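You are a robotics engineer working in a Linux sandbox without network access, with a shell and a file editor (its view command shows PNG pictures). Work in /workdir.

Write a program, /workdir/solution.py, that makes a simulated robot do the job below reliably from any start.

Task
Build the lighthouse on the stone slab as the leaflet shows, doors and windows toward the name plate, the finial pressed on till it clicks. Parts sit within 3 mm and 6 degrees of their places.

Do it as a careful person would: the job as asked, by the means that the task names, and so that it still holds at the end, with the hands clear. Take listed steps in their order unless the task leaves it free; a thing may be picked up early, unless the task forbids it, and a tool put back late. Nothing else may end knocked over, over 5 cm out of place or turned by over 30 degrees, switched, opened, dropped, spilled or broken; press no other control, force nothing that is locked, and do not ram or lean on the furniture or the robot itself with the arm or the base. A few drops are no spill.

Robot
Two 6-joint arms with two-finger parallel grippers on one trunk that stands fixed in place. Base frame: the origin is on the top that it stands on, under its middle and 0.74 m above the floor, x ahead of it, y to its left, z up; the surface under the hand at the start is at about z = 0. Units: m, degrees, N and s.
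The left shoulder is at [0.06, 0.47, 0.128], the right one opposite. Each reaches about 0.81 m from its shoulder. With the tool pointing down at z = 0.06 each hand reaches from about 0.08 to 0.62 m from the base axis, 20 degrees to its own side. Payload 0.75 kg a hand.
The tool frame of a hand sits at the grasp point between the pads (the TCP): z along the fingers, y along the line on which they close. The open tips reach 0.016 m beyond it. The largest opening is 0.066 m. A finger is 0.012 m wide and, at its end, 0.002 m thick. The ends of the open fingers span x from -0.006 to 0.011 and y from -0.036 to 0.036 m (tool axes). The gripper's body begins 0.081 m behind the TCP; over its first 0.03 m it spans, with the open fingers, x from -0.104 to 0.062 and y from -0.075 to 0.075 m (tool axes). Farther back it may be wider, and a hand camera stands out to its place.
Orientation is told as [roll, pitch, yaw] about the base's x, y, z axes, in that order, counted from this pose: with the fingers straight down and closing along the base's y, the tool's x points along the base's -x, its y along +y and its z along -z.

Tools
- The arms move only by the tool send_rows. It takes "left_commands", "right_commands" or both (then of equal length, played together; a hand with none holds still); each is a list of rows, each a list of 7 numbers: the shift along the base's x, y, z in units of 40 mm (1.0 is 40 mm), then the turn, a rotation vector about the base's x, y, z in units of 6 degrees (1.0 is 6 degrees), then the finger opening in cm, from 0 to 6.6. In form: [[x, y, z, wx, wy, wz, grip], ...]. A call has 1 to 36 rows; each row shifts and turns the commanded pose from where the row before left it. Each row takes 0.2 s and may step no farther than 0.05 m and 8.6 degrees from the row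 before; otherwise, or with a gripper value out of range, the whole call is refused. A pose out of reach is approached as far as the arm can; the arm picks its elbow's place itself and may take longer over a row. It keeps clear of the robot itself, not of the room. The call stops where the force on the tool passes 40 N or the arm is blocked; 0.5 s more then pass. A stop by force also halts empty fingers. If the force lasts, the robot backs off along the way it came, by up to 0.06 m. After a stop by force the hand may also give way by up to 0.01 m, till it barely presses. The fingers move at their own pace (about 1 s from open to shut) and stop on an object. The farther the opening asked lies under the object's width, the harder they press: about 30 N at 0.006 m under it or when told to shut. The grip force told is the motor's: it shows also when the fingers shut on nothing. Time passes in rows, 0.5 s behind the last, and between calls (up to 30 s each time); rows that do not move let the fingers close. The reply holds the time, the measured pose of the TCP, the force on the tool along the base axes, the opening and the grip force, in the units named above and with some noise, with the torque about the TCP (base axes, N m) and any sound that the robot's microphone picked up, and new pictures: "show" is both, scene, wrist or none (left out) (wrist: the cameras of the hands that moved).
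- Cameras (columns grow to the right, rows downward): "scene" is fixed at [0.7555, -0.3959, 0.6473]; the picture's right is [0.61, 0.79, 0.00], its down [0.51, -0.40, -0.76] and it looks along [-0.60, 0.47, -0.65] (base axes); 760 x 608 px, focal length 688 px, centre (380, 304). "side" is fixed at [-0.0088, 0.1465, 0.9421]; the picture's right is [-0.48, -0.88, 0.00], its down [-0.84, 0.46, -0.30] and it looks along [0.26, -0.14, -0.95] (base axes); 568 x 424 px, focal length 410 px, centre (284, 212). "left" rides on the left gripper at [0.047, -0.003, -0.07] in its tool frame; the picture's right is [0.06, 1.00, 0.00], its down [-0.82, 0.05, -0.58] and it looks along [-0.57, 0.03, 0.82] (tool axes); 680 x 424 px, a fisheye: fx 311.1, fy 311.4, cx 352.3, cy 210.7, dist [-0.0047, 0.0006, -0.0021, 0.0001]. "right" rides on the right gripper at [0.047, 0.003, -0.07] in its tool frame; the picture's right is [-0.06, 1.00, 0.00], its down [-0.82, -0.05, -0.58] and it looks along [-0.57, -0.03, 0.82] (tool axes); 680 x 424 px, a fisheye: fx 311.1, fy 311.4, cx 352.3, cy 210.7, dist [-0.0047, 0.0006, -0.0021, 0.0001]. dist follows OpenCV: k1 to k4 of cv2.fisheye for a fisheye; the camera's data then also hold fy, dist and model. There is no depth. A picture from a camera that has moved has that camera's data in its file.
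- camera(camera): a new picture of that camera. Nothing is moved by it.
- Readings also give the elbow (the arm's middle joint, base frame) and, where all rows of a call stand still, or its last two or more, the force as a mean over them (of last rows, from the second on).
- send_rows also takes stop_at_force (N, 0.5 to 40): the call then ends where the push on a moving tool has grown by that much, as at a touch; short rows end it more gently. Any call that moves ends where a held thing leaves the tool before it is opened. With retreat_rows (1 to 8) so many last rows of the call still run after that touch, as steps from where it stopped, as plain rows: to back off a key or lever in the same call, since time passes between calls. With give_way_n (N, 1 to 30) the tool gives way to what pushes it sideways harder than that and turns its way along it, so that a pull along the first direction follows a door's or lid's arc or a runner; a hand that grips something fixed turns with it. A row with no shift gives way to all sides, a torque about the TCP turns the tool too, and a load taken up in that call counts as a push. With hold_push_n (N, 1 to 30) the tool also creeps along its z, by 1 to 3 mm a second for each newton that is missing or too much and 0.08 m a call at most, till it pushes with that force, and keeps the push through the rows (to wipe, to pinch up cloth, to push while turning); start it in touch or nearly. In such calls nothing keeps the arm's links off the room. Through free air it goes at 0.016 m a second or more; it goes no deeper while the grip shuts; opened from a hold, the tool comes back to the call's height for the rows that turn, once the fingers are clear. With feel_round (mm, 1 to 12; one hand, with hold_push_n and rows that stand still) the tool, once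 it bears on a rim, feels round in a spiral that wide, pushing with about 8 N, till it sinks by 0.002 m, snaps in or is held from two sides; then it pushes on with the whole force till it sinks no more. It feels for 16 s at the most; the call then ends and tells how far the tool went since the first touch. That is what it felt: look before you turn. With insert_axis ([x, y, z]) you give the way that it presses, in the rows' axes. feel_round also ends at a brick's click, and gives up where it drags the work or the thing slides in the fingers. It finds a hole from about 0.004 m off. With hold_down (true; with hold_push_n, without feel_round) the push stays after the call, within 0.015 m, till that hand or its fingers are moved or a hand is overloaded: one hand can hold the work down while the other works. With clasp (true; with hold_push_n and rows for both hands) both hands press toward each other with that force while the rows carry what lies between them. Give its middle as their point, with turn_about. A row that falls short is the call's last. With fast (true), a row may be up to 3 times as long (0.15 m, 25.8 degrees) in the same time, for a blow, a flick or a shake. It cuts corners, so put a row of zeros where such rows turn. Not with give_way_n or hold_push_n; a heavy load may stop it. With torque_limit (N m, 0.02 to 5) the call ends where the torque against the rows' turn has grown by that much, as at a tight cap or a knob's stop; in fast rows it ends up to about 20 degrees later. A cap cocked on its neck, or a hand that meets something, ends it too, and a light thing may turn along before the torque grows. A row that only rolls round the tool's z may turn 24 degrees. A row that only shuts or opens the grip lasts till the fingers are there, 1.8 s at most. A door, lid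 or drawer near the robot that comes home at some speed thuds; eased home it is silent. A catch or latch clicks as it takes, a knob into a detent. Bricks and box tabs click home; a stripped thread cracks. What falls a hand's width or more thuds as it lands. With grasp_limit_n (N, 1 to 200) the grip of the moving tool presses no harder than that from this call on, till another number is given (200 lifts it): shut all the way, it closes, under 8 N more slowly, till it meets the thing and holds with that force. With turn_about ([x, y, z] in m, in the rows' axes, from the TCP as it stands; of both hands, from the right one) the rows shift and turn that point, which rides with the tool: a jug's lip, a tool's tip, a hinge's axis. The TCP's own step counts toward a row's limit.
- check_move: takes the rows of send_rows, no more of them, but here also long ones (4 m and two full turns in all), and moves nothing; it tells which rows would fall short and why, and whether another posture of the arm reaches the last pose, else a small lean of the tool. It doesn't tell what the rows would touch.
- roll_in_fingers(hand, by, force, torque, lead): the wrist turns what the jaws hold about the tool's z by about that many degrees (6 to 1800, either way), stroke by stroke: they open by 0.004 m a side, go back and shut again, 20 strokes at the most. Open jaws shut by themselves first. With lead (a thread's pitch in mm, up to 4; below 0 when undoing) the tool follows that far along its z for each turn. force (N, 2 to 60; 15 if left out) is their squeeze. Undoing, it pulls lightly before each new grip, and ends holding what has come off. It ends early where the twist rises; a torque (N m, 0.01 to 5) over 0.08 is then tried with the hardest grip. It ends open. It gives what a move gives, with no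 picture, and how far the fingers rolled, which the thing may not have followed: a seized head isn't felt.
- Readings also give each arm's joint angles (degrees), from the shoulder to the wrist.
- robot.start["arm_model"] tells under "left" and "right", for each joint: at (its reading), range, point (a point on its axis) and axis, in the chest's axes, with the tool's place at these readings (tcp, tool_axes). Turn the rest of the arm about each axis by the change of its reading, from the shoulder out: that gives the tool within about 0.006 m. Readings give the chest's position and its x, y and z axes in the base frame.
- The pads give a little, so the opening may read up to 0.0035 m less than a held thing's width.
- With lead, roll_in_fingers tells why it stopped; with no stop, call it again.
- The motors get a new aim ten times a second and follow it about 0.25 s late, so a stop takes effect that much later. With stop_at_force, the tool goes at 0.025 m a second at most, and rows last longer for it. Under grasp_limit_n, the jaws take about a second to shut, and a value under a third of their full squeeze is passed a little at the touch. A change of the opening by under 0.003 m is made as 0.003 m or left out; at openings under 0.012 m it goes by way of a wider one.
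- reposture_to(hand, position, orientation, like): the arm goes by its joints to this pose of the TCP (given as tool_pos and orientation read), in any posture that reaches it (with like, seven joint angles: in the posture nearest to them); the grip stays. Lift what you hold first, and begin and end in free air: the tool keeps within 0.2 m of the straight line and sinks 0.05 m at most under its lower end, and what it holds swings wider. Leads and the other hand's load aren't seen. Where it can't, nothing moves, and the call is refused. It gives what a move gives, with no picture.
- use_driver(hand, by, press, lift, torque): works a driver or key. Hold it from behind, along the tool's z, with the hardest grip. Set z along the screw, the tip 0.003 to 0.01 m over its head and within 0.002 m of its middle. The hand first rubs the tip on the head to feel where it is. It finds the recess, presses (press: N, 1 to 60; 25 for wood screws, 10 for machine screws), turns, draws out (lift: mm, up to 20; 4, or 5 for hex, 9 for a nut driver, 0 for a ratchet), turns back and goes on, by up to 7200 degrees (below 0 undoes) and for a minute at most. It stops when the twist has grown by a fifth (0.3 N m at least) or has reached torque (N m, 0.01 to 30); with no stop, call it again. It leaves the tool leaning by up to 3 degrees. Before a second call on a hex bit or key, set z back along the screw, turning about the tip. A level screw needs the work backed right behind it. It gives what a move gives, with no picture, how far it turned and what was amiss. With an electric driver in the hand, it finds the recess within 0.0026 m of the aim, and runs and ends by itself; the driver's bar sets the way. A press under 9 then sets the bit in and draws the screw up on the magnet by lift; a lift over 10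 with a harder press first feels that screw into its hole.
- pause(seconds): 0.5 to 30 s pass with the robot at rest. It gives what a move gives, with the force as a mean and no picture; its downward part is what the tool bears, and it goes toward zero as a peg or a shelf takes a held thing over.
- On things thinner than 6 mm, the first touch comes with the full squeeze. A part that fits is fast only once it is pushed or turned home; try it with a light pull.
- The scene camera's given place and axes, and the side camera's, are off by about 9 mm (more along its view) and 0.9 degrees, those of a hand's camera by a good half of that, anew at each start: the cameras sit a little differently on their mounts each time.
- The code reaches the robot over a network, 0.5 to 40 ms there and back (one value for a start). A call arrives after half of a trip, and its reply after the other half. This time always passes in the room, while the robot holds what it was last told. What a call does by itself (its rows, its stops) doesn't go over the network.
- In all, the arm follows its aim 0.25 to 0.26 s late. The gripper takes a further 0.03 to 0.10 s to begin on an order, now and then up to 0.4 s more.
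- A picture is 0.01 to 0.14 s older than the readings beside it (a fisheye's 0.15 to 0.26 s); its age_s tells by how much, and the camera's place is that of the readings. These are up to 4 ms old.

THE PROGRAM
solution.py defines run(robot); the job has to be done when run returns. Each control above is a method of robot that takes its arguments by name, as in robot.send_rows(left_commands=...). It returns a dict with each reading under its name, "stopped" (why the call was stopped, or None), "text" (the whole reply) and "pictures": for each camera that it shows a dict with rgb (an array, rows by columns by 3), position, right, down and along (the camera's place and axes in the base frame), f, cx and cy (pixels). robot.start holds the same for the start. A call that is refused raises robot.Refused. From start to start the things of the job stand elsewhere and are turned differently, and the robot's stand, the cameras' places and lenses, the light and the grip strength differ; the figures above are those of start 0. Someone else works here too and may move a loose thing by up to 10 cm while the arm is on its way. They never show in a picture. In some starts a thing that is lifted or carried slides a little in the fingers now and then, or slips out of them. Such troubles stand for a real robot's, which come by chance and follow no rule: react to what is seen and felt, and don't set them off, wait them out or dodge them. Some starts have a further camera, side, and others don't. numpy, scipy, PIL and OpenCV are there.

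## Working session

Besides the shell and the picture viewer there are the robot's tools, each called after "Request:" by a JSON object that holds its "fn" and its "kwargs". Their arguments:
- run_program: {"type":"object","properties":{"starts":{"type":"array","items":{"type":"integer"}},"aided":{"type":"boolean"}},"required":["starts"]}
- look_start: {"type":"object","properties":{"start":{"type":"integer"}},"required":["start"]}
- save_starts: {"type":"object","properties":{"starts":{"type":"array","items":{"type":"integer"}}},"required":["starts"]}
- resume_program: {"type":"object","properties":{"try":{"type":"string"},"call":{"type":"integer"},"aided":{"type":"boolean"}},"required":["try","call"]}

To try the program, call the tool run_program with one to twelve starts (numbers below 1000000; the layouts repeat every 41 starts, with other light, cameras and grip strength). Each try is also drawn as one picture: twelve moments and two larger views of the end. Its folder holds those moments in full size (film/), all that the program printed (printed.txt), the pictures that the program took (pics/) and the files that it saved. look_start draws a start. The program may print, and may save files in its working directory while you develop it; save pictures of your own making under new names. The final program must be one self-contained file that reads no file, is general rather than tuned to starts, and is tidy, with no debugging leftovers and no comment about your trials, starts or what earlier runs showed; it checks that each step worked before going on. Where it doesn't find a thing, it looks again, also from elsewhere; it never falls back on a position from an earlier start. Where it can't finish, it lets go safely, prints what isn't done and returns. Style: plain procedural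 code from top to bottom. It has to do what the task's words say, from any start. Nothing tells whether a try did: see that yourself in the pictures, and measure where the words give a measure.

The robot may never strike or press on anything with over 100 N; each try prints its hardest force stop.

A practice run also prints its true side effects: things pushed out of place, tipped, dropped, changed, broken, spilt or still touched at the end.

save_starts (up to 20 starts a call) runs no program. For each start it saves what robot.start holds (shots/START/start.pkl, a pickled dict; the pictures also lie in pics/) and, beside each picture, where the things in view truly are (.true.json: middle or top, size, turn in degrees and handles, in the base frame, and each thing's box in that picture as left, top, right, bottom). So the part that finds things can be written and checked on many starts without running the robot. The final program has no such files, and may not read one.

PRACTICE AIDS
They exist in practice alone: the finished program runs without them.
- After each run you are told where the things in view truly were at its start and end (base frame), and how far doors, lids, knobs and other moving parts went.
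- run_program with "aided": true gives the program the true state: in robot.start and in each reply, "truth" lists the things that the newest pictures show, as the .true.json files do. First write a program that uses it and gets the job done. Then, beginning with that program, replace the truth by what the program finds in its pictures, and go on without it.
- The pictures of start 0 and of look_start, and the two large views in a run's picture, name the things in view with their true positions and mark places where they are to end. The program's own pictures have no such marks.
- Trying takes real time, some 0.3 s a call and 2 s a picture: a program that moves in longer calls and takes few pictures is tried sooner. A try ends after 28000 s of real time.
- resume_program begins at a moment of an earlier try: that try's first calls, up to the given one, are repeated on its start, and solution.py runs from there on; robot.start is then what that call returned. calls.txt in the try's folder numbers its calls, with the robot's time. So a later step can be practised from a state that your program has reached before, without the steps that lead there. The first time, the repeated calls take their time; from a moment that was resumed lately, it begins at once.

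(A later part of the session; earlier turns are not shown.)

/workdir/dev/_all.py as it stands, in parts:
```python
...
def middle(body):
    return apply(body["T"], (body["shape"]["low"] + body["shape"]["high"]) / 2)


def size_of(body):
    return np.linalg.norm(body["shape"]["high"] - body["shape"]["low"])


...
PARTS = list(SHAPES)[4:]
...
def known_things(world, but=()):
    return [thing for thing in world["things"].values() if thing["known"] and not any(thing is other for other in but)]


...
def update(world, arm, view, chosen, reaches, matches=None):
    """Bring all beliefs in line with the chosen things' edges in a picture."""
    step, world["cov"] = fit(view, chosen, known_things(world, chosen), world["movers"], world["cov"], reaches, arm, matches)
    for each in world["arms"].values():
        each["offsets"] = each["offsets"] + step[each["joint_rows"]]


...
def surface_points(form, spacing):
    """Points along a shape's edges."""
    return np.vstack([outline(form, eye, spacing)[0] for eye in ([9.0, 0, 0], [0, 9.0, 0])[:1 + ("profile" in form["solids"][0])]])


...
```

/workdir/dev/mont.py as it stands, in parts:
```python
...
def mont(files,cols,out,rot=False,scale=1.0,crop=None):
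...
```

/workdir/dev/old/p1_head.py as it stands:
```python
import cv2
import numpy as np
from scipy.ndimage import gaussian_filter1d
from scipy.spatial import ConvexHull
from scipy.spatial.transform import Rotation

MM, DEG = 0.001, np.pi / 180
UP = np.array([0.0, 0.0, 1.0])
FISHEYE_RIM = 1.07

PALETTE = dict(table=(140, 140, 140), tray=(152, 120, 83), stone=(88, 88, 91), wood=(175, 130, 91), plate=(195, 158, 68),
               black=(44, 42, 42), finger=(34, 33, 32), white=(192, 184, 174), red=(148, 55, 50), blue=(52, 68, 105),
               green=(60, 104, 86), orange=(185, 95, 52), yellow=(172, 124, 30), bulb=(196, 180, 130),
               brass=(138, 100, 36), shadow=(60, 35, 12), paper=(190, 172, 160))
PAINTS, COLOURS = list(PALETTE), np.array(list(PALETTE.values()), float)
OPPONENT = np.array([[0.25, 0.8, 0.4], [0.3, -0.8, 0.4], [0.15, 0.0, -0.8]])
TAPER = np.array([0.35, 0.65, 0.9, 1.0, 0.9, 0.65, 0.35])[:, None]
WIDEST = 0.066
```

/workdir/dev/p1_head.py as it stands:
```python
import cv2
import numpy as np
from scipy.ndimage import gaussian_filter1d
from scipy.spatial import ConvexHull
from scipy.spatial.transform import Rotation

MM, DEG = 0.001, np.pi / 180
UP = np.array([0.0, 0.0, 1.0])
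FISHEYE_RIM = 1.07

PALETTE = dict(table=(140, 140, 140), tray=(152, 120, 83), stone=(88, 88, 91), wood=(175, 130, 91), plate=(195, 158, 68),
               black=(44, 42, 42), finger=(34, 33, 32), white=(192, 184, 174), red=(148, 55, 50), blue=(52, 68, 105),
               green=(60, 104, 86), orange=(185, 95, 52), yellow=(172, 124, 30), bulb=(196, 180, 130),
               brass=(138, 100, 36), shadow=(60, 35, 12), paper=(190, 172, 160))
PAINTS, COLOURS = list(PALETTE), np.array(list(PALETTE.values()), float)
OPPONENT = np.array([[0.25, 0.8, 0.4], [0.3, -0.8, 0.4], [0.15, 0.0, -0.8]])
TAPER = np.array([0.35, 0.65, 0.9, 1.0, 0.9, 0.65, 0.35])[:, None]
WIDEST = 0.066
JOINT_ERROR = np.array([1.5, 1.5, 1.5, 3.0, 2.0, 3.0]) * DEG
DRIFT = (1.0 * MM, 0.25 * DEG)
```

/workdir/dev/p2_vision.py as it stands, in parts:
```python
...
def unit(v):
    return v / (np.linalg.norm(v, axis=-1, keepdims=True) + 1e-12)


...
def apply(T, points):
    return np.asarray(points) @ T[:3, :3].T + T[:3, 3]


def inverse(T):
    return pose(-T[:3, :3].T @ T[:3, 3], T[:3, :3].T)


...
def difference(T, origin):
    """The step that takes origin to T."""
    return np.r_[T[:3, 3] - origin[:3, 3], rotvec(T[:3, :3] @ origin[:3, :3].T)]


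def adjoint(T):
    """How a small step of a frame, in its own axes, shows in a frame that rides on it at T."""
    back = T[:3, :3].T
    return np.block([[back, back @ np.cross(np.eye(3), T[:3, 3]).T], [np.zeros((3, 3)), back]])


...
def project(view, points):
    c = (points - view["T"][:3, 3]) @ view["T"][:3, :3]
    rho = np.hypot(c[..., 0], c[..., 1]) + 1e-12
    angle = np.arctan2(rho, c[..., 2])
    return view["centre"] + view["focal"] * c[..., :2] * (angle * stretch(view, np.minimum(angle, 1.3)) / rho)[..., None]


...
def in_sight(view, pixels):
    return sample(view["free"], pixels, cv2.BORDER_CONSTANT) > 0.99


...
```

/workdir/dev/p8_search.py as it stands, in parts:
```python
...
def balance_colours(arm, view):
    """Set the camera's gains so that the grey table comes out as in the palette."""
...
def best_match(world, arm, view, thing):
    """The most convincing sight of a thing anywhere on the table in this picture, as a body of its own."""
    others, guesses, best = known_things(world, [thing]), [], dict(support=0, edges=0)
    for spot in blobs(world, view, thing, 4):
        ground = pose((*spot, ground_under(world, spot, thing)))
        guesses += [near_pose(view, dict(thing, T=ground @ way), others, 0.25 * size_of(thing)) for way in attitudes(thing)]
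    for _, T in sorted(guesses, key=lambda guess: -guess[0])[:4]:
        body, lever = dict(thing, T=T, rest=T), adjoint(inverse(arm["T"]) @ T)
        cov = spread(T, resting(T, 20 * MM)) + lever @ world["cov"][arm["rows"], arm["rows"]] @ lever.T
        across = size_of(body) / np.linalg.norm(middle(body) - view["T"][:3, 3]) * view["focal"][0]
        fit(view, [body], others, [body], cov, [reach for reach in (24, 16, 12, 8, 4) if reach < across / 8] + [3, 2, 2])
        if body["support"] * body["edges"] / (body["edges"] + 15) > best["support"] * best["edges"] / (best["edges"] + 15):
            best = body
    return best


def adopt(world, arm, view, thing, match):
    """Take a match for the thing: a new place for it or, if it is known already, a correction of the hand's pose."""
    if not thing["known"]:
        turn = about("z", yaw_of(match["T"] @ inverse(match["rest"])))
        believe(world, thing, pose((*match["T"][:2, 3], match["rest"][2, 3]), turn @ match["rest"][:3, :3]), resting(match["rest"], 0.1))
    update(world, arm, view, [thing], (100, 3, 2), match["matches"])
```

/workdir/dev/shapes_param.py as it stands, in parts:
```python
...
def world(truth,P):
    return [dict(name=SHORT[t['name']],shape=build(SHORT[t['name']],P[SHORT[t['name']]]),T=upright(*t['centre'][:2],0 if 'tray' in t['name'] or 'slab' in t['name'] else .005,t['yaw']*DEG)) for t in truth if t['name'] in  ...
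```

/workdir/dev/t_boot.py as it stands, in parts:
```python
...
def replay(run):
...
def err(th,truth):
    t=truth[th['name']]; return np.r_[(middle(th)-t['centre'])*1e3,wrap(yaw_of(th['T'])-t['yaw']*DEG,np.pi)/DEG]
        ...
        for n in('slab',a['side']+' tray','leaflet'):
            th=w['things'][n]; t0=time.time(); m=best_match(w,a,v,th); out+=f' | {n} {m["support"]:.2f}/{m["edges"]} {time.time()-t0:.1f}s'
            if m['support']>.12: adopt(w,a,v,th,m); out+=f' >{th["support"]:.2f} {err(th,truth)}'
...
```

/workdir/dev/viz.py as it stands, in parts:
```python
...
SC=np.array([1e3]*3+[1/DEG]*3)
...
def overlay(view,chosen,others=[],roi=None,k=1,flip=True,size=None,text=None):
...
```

View /workdir/v/a.jpg

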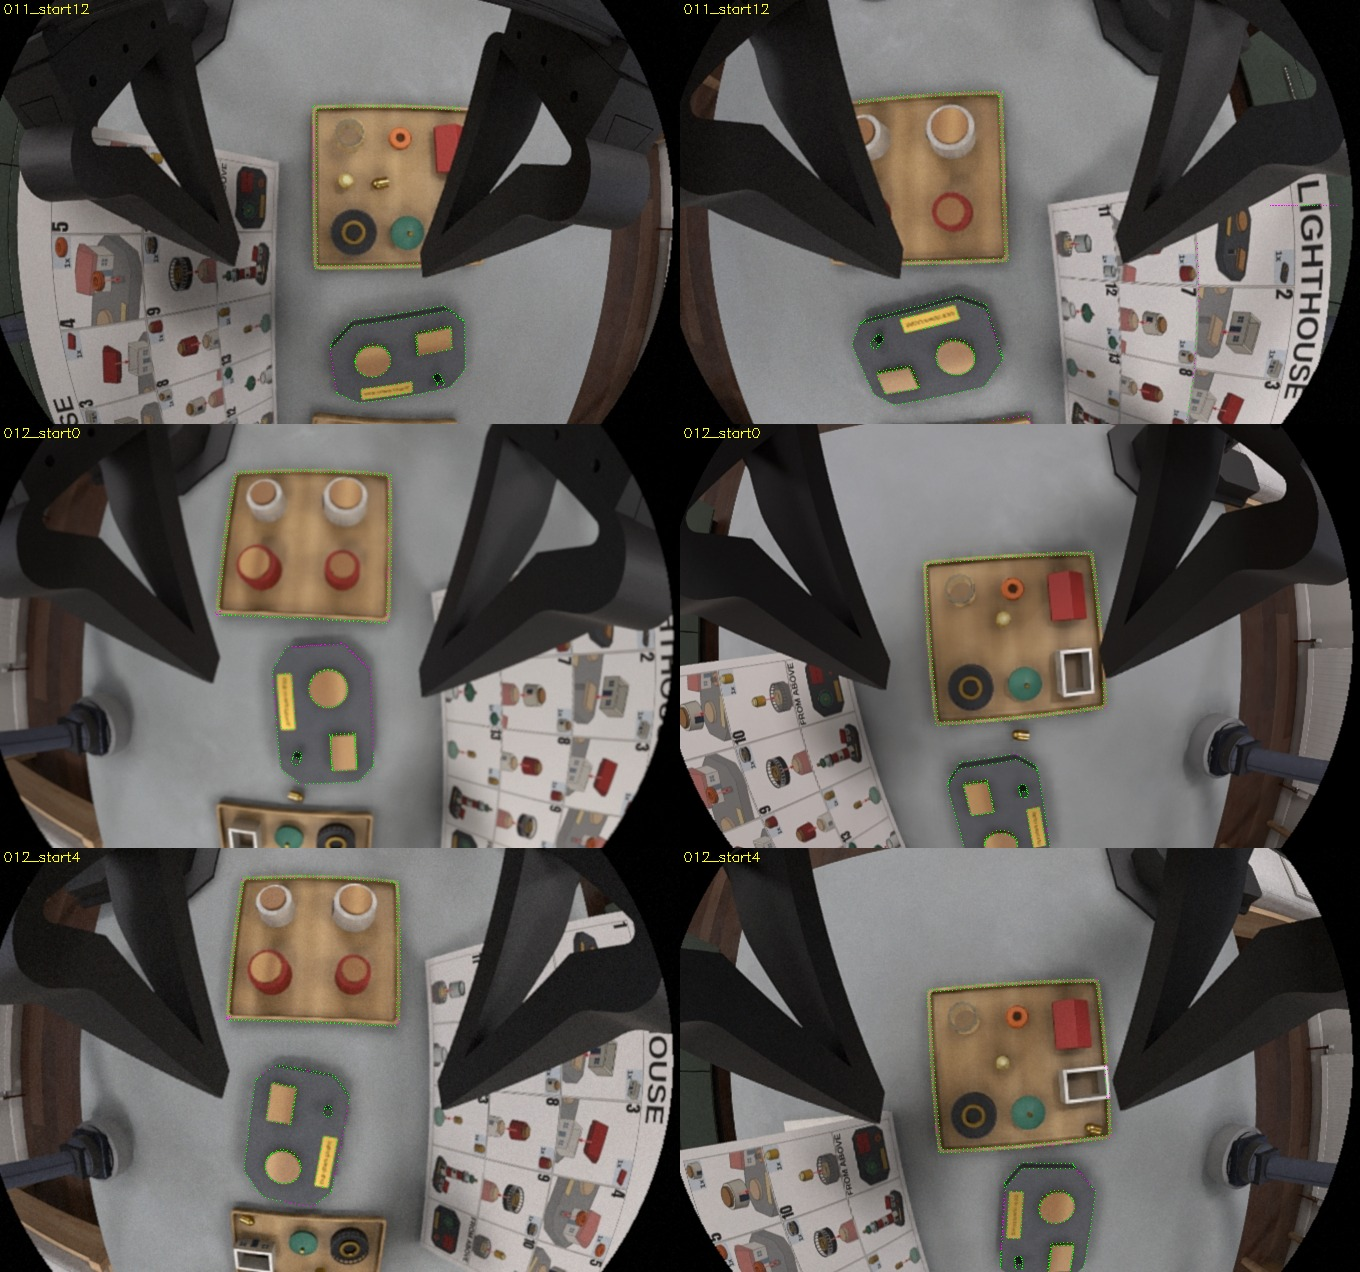

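```bash
cd /workdir; export OMP_NUM_THREADS=1; python3 - <<'E'
s=open('dev/p8_search.py').read()
s=s.replace('''        if body["support"] * body["edges"] / (body["edges"] + 15) > best["support"] * best["edges"] / (best["edges"] + 15):
            best = body
    return best
''','''        body["score"] = body["support"] * min(1, body["edges"] / min(0.6 * across, 120))
        best = max(best, body, key=lambda match: match["score"])
    return best
''').replace("dict(support=0, edges=0)","dict(score=0)")
s+='''

def blur_of(world, arm, view, thing):
    """By how many pixels a thing may lie off its expected place in the picture."""
    link = np.zeros((6, len(world["cov"])))
    link[:, thing["rows"]], link[:, arm["rows"]] = np.eye(6), -adjoint(inverse(arm["T"]) @ thing["T"])
    ray = (middle(thing) - view["T"][:3, 3]) @ thing["T"][:3, :3]
    across = np.cross(unit(ray), link[:3].T).T
    return np.sqrt(np.trace(across @ world["cov"] @ across.T)) / np.linalg.norm(ray) * view["focal"][0]


def track(world, arm, view):
    """Fit all known things that the picture shows. Returns those that should be in plain sight but aren't there."""
    chosen, missing = [], []
    for thing in known_things(world):
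        thing.update(edges=0, support=0)
        corners = apply(thing["T"], surface_points(thing["shape"], size_of(thing) / 5))
        if thing["name"] != "leaflet" and in_sight(view, project(view, corners)).mean() > 0.15:
            chosen.append(thing)
    saved = [mover["T"] for mover in world["movers"]], [each["offsets"] for each in world["arms"].values()], world["cov"]
    while chosen:
        reach = 4 + 3 * max(blur_of(world, arm, view, thing) for thing in chosen)
        update(world, arm, view, chosen, [r for r in (48, 32, 20, 12, 7) if r < 1.4 * reach] + [4, 2])
        failed = [thing for thing in chosen if thing["support"] < ENOUGH and thing["edges"]]
        if not failed:
            break
        missing += [thing for thing in failed if thing["edges"] >= 25]
        chosen = [thing for thing in chosen if thing["support"] >= ENOUGH]
        for mover, T in zip(world["movers"], saved[0]):
            mover["T"] = T
        for each, offsets in zip(world["arms"].values(), saved[1]):
            each["offsets"] = offsets
        world["cov"], view["T"] = saved[2], arm["T"] @ arm["mount"]
    return missing
'''
open('dev/p8_search.py','w').write(s)
E
echo 'ENOUGH = 0.12' >> dev/p1_head.py
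cat > dev/t_parts.py <<'E'
from t_boot import *
ims=[]
for run in sys.argv[1:]:
    print(run)
    for i,(w,a,v,truth) in enumerate(replay(run)):
        T=w['things']
        if i<2:
            balance_colours(a,v)
            for n in('slab',a['side']+' tray'): adopt(w,a,v,T[n],best_match(w,a,v,T[n]))
        before=a['T']; t0=time.time(); miss=track(w,a,v); out=f' {i} {a["side"][0]} d{difference(a["T"],before)*SC} {time.time()-t0:.1f}s miss {[(m["name"],round(m["support"],2)) for m in miss]}'
        if i in(2,6):
            for n in PARTS:
                if (truth[n]['centre'][1]>0)!=(a['side']=='left'): continue
                th=T[n]; m=best_match(w,a,v,th)
                out+=f' | {n[:6]} {m["score"]:.2f}'
                if m['score']>ENOUGH:
                    adopt(w,a,v,th,m); e=err(th,truth)[:2]
                    if np.hypot(*e)>8: out+=f' WRONG{e}'
            out+=f' {time.time()-t0:.1f}s'
            ims.append(overlay(v,known_things(w),text=run,roi=(140,20,560,424)))
        if i in(2,6) or miss: print(out)
    print('  err',{n[:4]:tuple(err(t,truth)[:2].round().astype(int).tolist()) for n,t in T.items() if t['known']},[a['offsets']/DEG for a in w['arms'].values()])
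mont(ims[:12],4,'v/a.jpg')
E
python3 dev/t_parts.py 011_start12 012_start{0,4,7,17,18,22,34,39}
```

```text
011_start12
 2 l d[-2.5  3.2 -2.  -0.6  0.7 -0.2] 0.1s miss [] | cottag 0.24 WRONG[-330.1 -316.1] | roof 0.44 | life r 0.54 | galler 0.54 | lamp 0.37 | lanter 0.15 WRONG[ 117.2 -255.6] | dome 0.63 | finial 0.32 WRONG[-207.6 -266.6] 3.8s
 4 l d[-1.   0.5  0.7 -0.3 -0.3 -0.2] 0.5s miss [('finial', np.float64(0.01))]
 5 l d[-0.2  0.2 -0.3 -0.1  0.1  0.1] 0.6s miss [('cottage', np.float64(0.04)), ('lantern', np.float64(0.05)), ('finial', np.float64(0.01))]
 6 r d[-0.2 -1.3 -1.   0.2  0.   0.1] 0.3s miss [('cottage', np.float64(0.06)), ('finial', np.float64(0.01))] | door d 0.10 | wide r 0.53 | window 0.08 | narrow 0.44 1.1s
 7 r d[ 0.3  0.3 -0.7  0.  -0.2 -0.2] 0.3s miss [('cottage', np.float64(0.05)), ('finial', np.float64(0.01))]
 8 r d[ 0.5 -0.6  0.1  0.1 -0.1 -0.2] 0.4s miss [('cottage', np.float64(0.02)), ('finial', np.float64(0.02))]
 9 r d[-1.8  2.   1.4  0.1  0.   0.3] 0.6s miss [('lantern', np.float64(0.06))]
  err {'slab': (-2, -1), 'left': (-1, 0), 'righ': (-2, -2), 'cott': (-330, -315), 'roof': (0, 0), 'life': (-1, 0), 'wide': (-2, -2), 'narr': (-2, -1), 'gall': (-1, 0), 'lamp': (-2, 0), 'lant': (117, -256), 'dome': (-1, -1), 'fini': (-208, -265)} [array([ 0.6, -0.3,  0.1, -1.8,  0.3,  0. ]), array([-0.4, -0.2,  0.1,  0.5,  0.7,  2.1])]
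012_start0
 2 l d[ 2.7 -2.2 -1.  -0.4 -1.7  0.3] 0.1s miss [] | door d 0.18 WRONG[ 308.9 -535.1] | wide r 0.49 | window 0.24 WRONG[ 458.6 -406.6] | narrow 0.53 0.7s
 5 l d[-1.5 -1.8 -0.7 -0.2  0.3 -0.1] 0.3s miss [('door drum', np.float64(0.01)), ('window drum', np.float64(0.11))]
 6 r d[-3.8 -3.7 -1.6  0.5  1.9 -0.3] 0.3s miss [('window drum', np.float64(0.07))] | cottag 0.21 WRONG[451.2  47.7] | roof 0.57 | life r 0.66 | galler 0.48 | lamp 0.42 | lanter 0.23 WRONG[-31.6 354.7] | dome 0.52 | finial 0.48 3.4s
 7 r d[ 1.3 -0.8 -1.4 -0.3  0.2  0.2] 0.4s miss [('cottage', np.float64(0.06))]
 9 r d[ 0.7 -1.4 -0.9  0.1  0.1  0.1] 0.6s miss [('lantern', np.float64(0.09))]
  err {'slab': (1, -4), 'left': (4, -3), 'righ': (-4, -3), 'cott': (451, 49), 'roof': (-5, -2), 'life': (-5, -4), 'door': (310, -535), 'wide': (4, -3), 'wind': (460, -407), 'narr': (4, -4), 'gall': (-2, -4), 'lamp': (-4, -3), 'lant': (-31, 355), 'dome': (-2, -3), 'fini': (-2, -3)} [array([-0.7, -0.2, -0.1, -0.2, -1.6, -1. ]), array([-1.6, -0.1,  0. ,  2. ,  2.4, -1.3])]
012_start4
 2 l d[ 0.1 -2.7 -0.4 -0.9 -0.4 -0.3] 0.1s miss [] | door d 0.16 WRONG[ 303.7 -468.1] | wide r 0.55 WRONG[ 6.8 -4.5] | window 0.22 WRONG[ 426.8 -474.7] | narrow 0.55 WRONG[ 6.7 -5.7] 0.7s
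 5 l d[ 0.9 -0.5 -0.1 -0.2 -0.  -0. ] 0.3s miss [('door drum', np.float64(0.12))]
 6 r d[-1.6 -1.4 -0.8  0.1  0.2  0.1] 0.4s miss [('door drum', np.float64(0.01)), ('window drum', np.float64(0.0))] | cottag 0.34 WRONG[492.6 266.4] | roof 0.51 | life r 0.68 | galler 0.52 | lamp 0.34 | lanter 0.18 WRONG[-96.5 239.1] | dome 0.53 | finial 0.39 3.5s
 9 r d[-0.8  0.1  0.4  0.3  0.  -0.1] 0.7s miss [('door drum', np.float64(0.06)), ('window drum', np.float64(0.07)), ('lantern', np.float64(0.03))]
  err {'slab': (7, -2), 'left': (8, -3), 'righ': (5, -3), 'cott': (494, 268), 'roof': (5, -3), 'life': (5, -3), 'door': (306, -466), 'wide': (8, -2), 'wind': (430, -473), 'narr': (8, -4), 'gall': (6, -3), 'lamp': (5, -3), 'lant': (-96, 240), 'dome': (6, -3), 'fini': (6, -2)} [array([ 0.6,  0. , -0.4, -2.5, -2.1,  1.8]), array([-0.2, -0. , -0.2, -0.7, -0.9,  0.4])]
012_start7
 2 l d[-2.4  0.8 -0.  -0.5  1.   0. ] 0.1s miss [] | door d 0.20 WRONG[ 231.2 -366.2] | wide r 0.59 | window 0.17 WRONG[ 338.  -450.8] | narrow 0.58 0.7s
 5 l d[ 0.5 -1.8  0.7 -0.1  0.1 -0.2] 0.3s miss [('door drum', np.float64(0.09)), ('window drum', np.float64(0.05))]
 6 r d[-2.5 -0.1 -2.6  1.7 -0.4  0.5] 0.3s miss [('door drum', np.float64(0.03)), ('window drum', np.float64(0.08))] | cottag 0.24 WRONG[403.4  51. ] | roof 0.56 | life r 0.67 | galler 0.51 | lamp 0.43 | lanter 0.12 | dome 0.51 | finial 0.47 WRONG[353.5 238.9] 3.1s
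 7 r d[ 0.2  2.2 -1.9  0.   0.   0. ] 0.5s miss [('cottage', np.float64(0.09)), ('door drum', np.float64(0.07)), ('window drum', np.float64(0.06))]
 8 r d[-1.   0.3  0.7  0.1 -0.3  0. ] 0.4s miss [('door drum', np.float64(0.05))]
 9 r d[-5.2  1.4  0.1  0.5  0.2 -0. ] 0.5s miss [('cottage', np.float64(0.1)), ('door drum', np.float64(0.04)), ('window drum', np.float64(0.03))]
  err {'slab': (0, 4), 'left': (-4, 2), 'righ': (4, 3), 'cott': (403, 53), 'roof': (4, 2), 'life': (5, 3), 'door': (232, -361), 'wide': (-3, 2), 'wind': (339, -446), 'narr': (-3, 3), 'gall': (3, 4), 'lamp': (4, 4), 'dome': (3, 3), 'fini': (353, 241)} [array([ 2.1, -0.6,  0.3, -2.6,  1.8, -2.3]), array([-0.3, -0.6,  0.5,  3.1, -2.6, -1.6])]
012_start17
 2 l d[ 0.3 -0.6 -0.2 -0.1 -0.3 -0.1] 0.1s miss [] | door d 0.14 WRONG[ 272.  -524.6] | wide r 0.59 | window 0.19 WRONG[ 427.3 -304.5] | narrow 0.56 0.7s
 5 l d[ 0.4 -1.3 -0.5  0.  -0.1 -0.1] 0.3s miss [('door drum', np.float64(0.02))]
 6 r d[-0.5 -1.  -2.5  0.7 -0.  -0.1] 0.3s miss [('window drum', np.float64(0.06))] | cottag 0.32 WRONG[295.6 734.4] | roof 0.59 | life r 0.67 | galler 0.53 | lamp 0.40 | lanter 0.20 WRONG[-12.2 270.3] | dome 0.51 | finial 0.43 3.5s
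 9 r d[-1.4 -0.3 -1.3  0.2  0.   0. ] 0.7s miss [('lantern', np.float64(0.03))]
  err {'slab': (6, 2), 'left': (4, 2), 'righ': (7, 2), 'cott': (296, 735), 'roof': (7, 1), 'life': (8, 1), 'door': (273, -522), 'wide': (4, 2), 'wind': (429, -303), 'narr': (4, 2), 'gall': (7, 2), 'lamp': (7, 2), 'lant': (-12, 272), 'dome': (7, 2), 'fini': (7, 1)} [array([ 0.7,  0.1, -0.3, -0.6, -0.4, -1.9]), array([-0.4, -0. , -0.3,  2.1, -1.8,  0.3])]
012_start18
 2 l d[-1.5 -0.2 -0.8 -0.7  0.4 -0.1] 0.1s miss [] | door d 0.16 WRONG[ 362.2 -115.8] | wide r 0.54 | window 0.23 WRONG[ 336.3 -420.1] | narrow 0.56 0.7s
 5 l d[ 0.5  0.6 -1.2  0.2  0.1 -0.1] 0.3s miss [('window drum', np.float64(0.01))]
 6 r d[-0.8 -1.9 -0.2 -0.9  0.9 -0.4] 0.3s miss [('window drum', np.float64(0.06))] | cottag 0.33 WRONG[427.8 145.1] | roof 0.56 | life r 0.67 | galler 0.49 | lamp 0.41 | lanter 0.33 WRONG[-38.7 327. ] | dome 0.55 | finial 0.33 3.4s
 7 r d[ 1.7 -0.9 -1.2 -0.3  0.6  0.1] 0.5s miss [('window drum', np.float64(0.06))]
 9 r d[-0.7 -1.4 -0.1  0.3  0.2  0. ] 0.6s miss [('door drum', np.float64(0.08)), ('lantern', np.float64(0.07))]
  err {'slab': (-3, -4), 'left': (-1, -4), 'righ': (-4, -4), 'cott': (428, 145), 'roof': (-4, -3), 'life': (-5, -3), 'door': (361, -116), 'wide': (-2, -4), 'wind': (336, -420), 'narr': (-2, -4), 'gall': (-3, -4), 'lamp': (-4, -4), 'lant': (-38, 328), 'dome': (-4, -3), 'fini': (-4, -4)} [array([ 0.3, -0.2, -0. , -2.1,  0.2,  2.1]), array([-0.3,  0.1, -0.2, -0.9,  2.5,  2.1])]
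012_start22
 2 l d[ 1.6 -2.3 -0.  -0.6 -0.8  0. ] 0.1s miss [] | door d 0.19 WRONG[ 255.7 -494.5] | wide r 0.51 | window 0.24 WRONG[ 436.6 -260.4] | narrow 0.53 0.7s
 5 l d[-0.7 -1.7 -0.6 -0.2  0.1 -0.1] 0.3s miss [('door drum', np.float64(0.03))]
 6 r d[-3.3 -1.3 -2.9  1.8  0.7  0.3] 0.2s miss [('door drum', np.float64(0.04)), ('window drum', np.float64(0.08))] | cottag 0.29 WRONG[458.2 149. ] | roof 0.55 | life r 0.64 | galler 0.47 | lamp 0.41 | lanter 0.09 | dome 0.49 | finial 0.36 3.3s
 8 r d[-1.4 -0.2  0.2 -0.1 -0.3  0. ] 0.4s miss [('finial', np.float64(0.11))]
 9 r d[-4.1  0.6  0.6  0.4  0.1 -0.2] 0.5s miss [('finial', np.float64(0.05))]
  err {'slab': (0, 3), 'left': (2, 3), 'righ': (0, 2), 'cott': (457, 149), 'roof': (0, 3), 'life': (0, 2), 'door': (256, -494), 'wide': (1, 3), 'wind': (437, -260), 'narr': (1, 2), 'gall': (1, 2), 'lamp': (1, 2), 'dome': (0, 3), 'fini': (2, 4)} [array([ 0.1, -0.3,  0.2,  0.4, -0.3,  1.5]), array([-2.2, -0.9,  0.4,  6.6, -0.3,  2.9])]
012_start34
 2 l d[-1.3 -2.1 -0.8 -1.   0.1 -0.3] 0.1s miss [] | door d 0.23 WRONG[ 258.9 -553.6] | wide r 0.50 | window 0.32 WRONG[ 395.8 -427.3] | narrow 0.53 0.7s
 5 l d[ 0.5 -2.1 -0.1 -0.3  0.1 -0. ] 0.3s miss [('door drum', np.float64(0.11)), ('window drum', np.float64(0.03))]
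 6 r d[-1.7 -1.3 -1.7 -0.4  0.2 -0.1] 0.3s miss [('window drum', np.float64(0.09))] | cottag 0.26 WRONG[449.5 200.7] | roof 0.61 | life r 0.65 | galler 0.46 | lamp 0.40 | lanter 0.18 WRONG[-103.   326.4] | dome 0.56 | finial 0.48 3.3s
 7 r d[ 0.4 -0.3 -1.4 -0.3  0.4  0.1] 0.5s miss [('window drum', np.float64(0.09))]
 9 r d[-0.7 -0.7 -1.1  0.2 -0.  -0. ] 0.6s miss [('window drum', np.float64(0.05)), ('lantern', np.float64(0.07))]
  err {'slab': (-1, -3), 'left': (0, -4), 'righ': (-2, -4), 'cott': (449, 201), 'roof': (-2, -4), 'life': (-2, -4), 'door': (259, -548), 'wide': (-1, -3), 'wind': (397, -424), 'narr': (-1, -4), 'gall': (-2, -3), 'lamp': (-1, -3), 'lant': (-103, 327), 'dome': (-2, -4), 'fini': (-2, -3)} [array([ 1.1, -0.1, -0.2, -3.3,  0.3, -1.7]), array([ 0.1, -0.2,  0. , -1.1,  0.9,  0.9])]
012_start39
 2 l d[ 0.5  0.7 -0.4  0.7 -0.6  0.1] 0.1s miss [] | door d 0.12 | wide r 0.50 | window 0.21 WRONG[ 399.1 -178.9] | narrow 0.56 0.7s
 6 r d[-0.9 -0.5  0.6 -1.2  0.8 -0. ] 0.1s miss [] | cottag 0.17 WRONG[389.8 147.7] | roof 0.56 | life r 0.67 | galler 0.51 | lamp 0.38 | lanter 0.33 WRONG[-67.1 354.7] | dome 0.48 | finial 0.49 3.1s
 7 r d[ 1.6 -1.5  0.1 -0.   0.6  0. ] 0.4s miss [('cottage', np.float64(0.08))]
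  err {'slab': (-3, 0), 'left': (-2, -1), 'righ': (-3, -1), 'cott': (390, 147), 'roof': (-4, 0), 'life': (-4, -1), 'wide': (-1, -1), 'wind': (397, -176), 'narr': (-1, 0), 'gall': (-3, -1), 'lamp': (-3, 0), 'lant': (-67, 353), 'dome': (-3, -1), 'fini': (-3, 0)} [array([-1.5,  0.1, -0. ,  3.1, -0.1, -0.3]), array([ 1. ,  0.3, -0.7, -3. ,  1.5, -2.9])]
```

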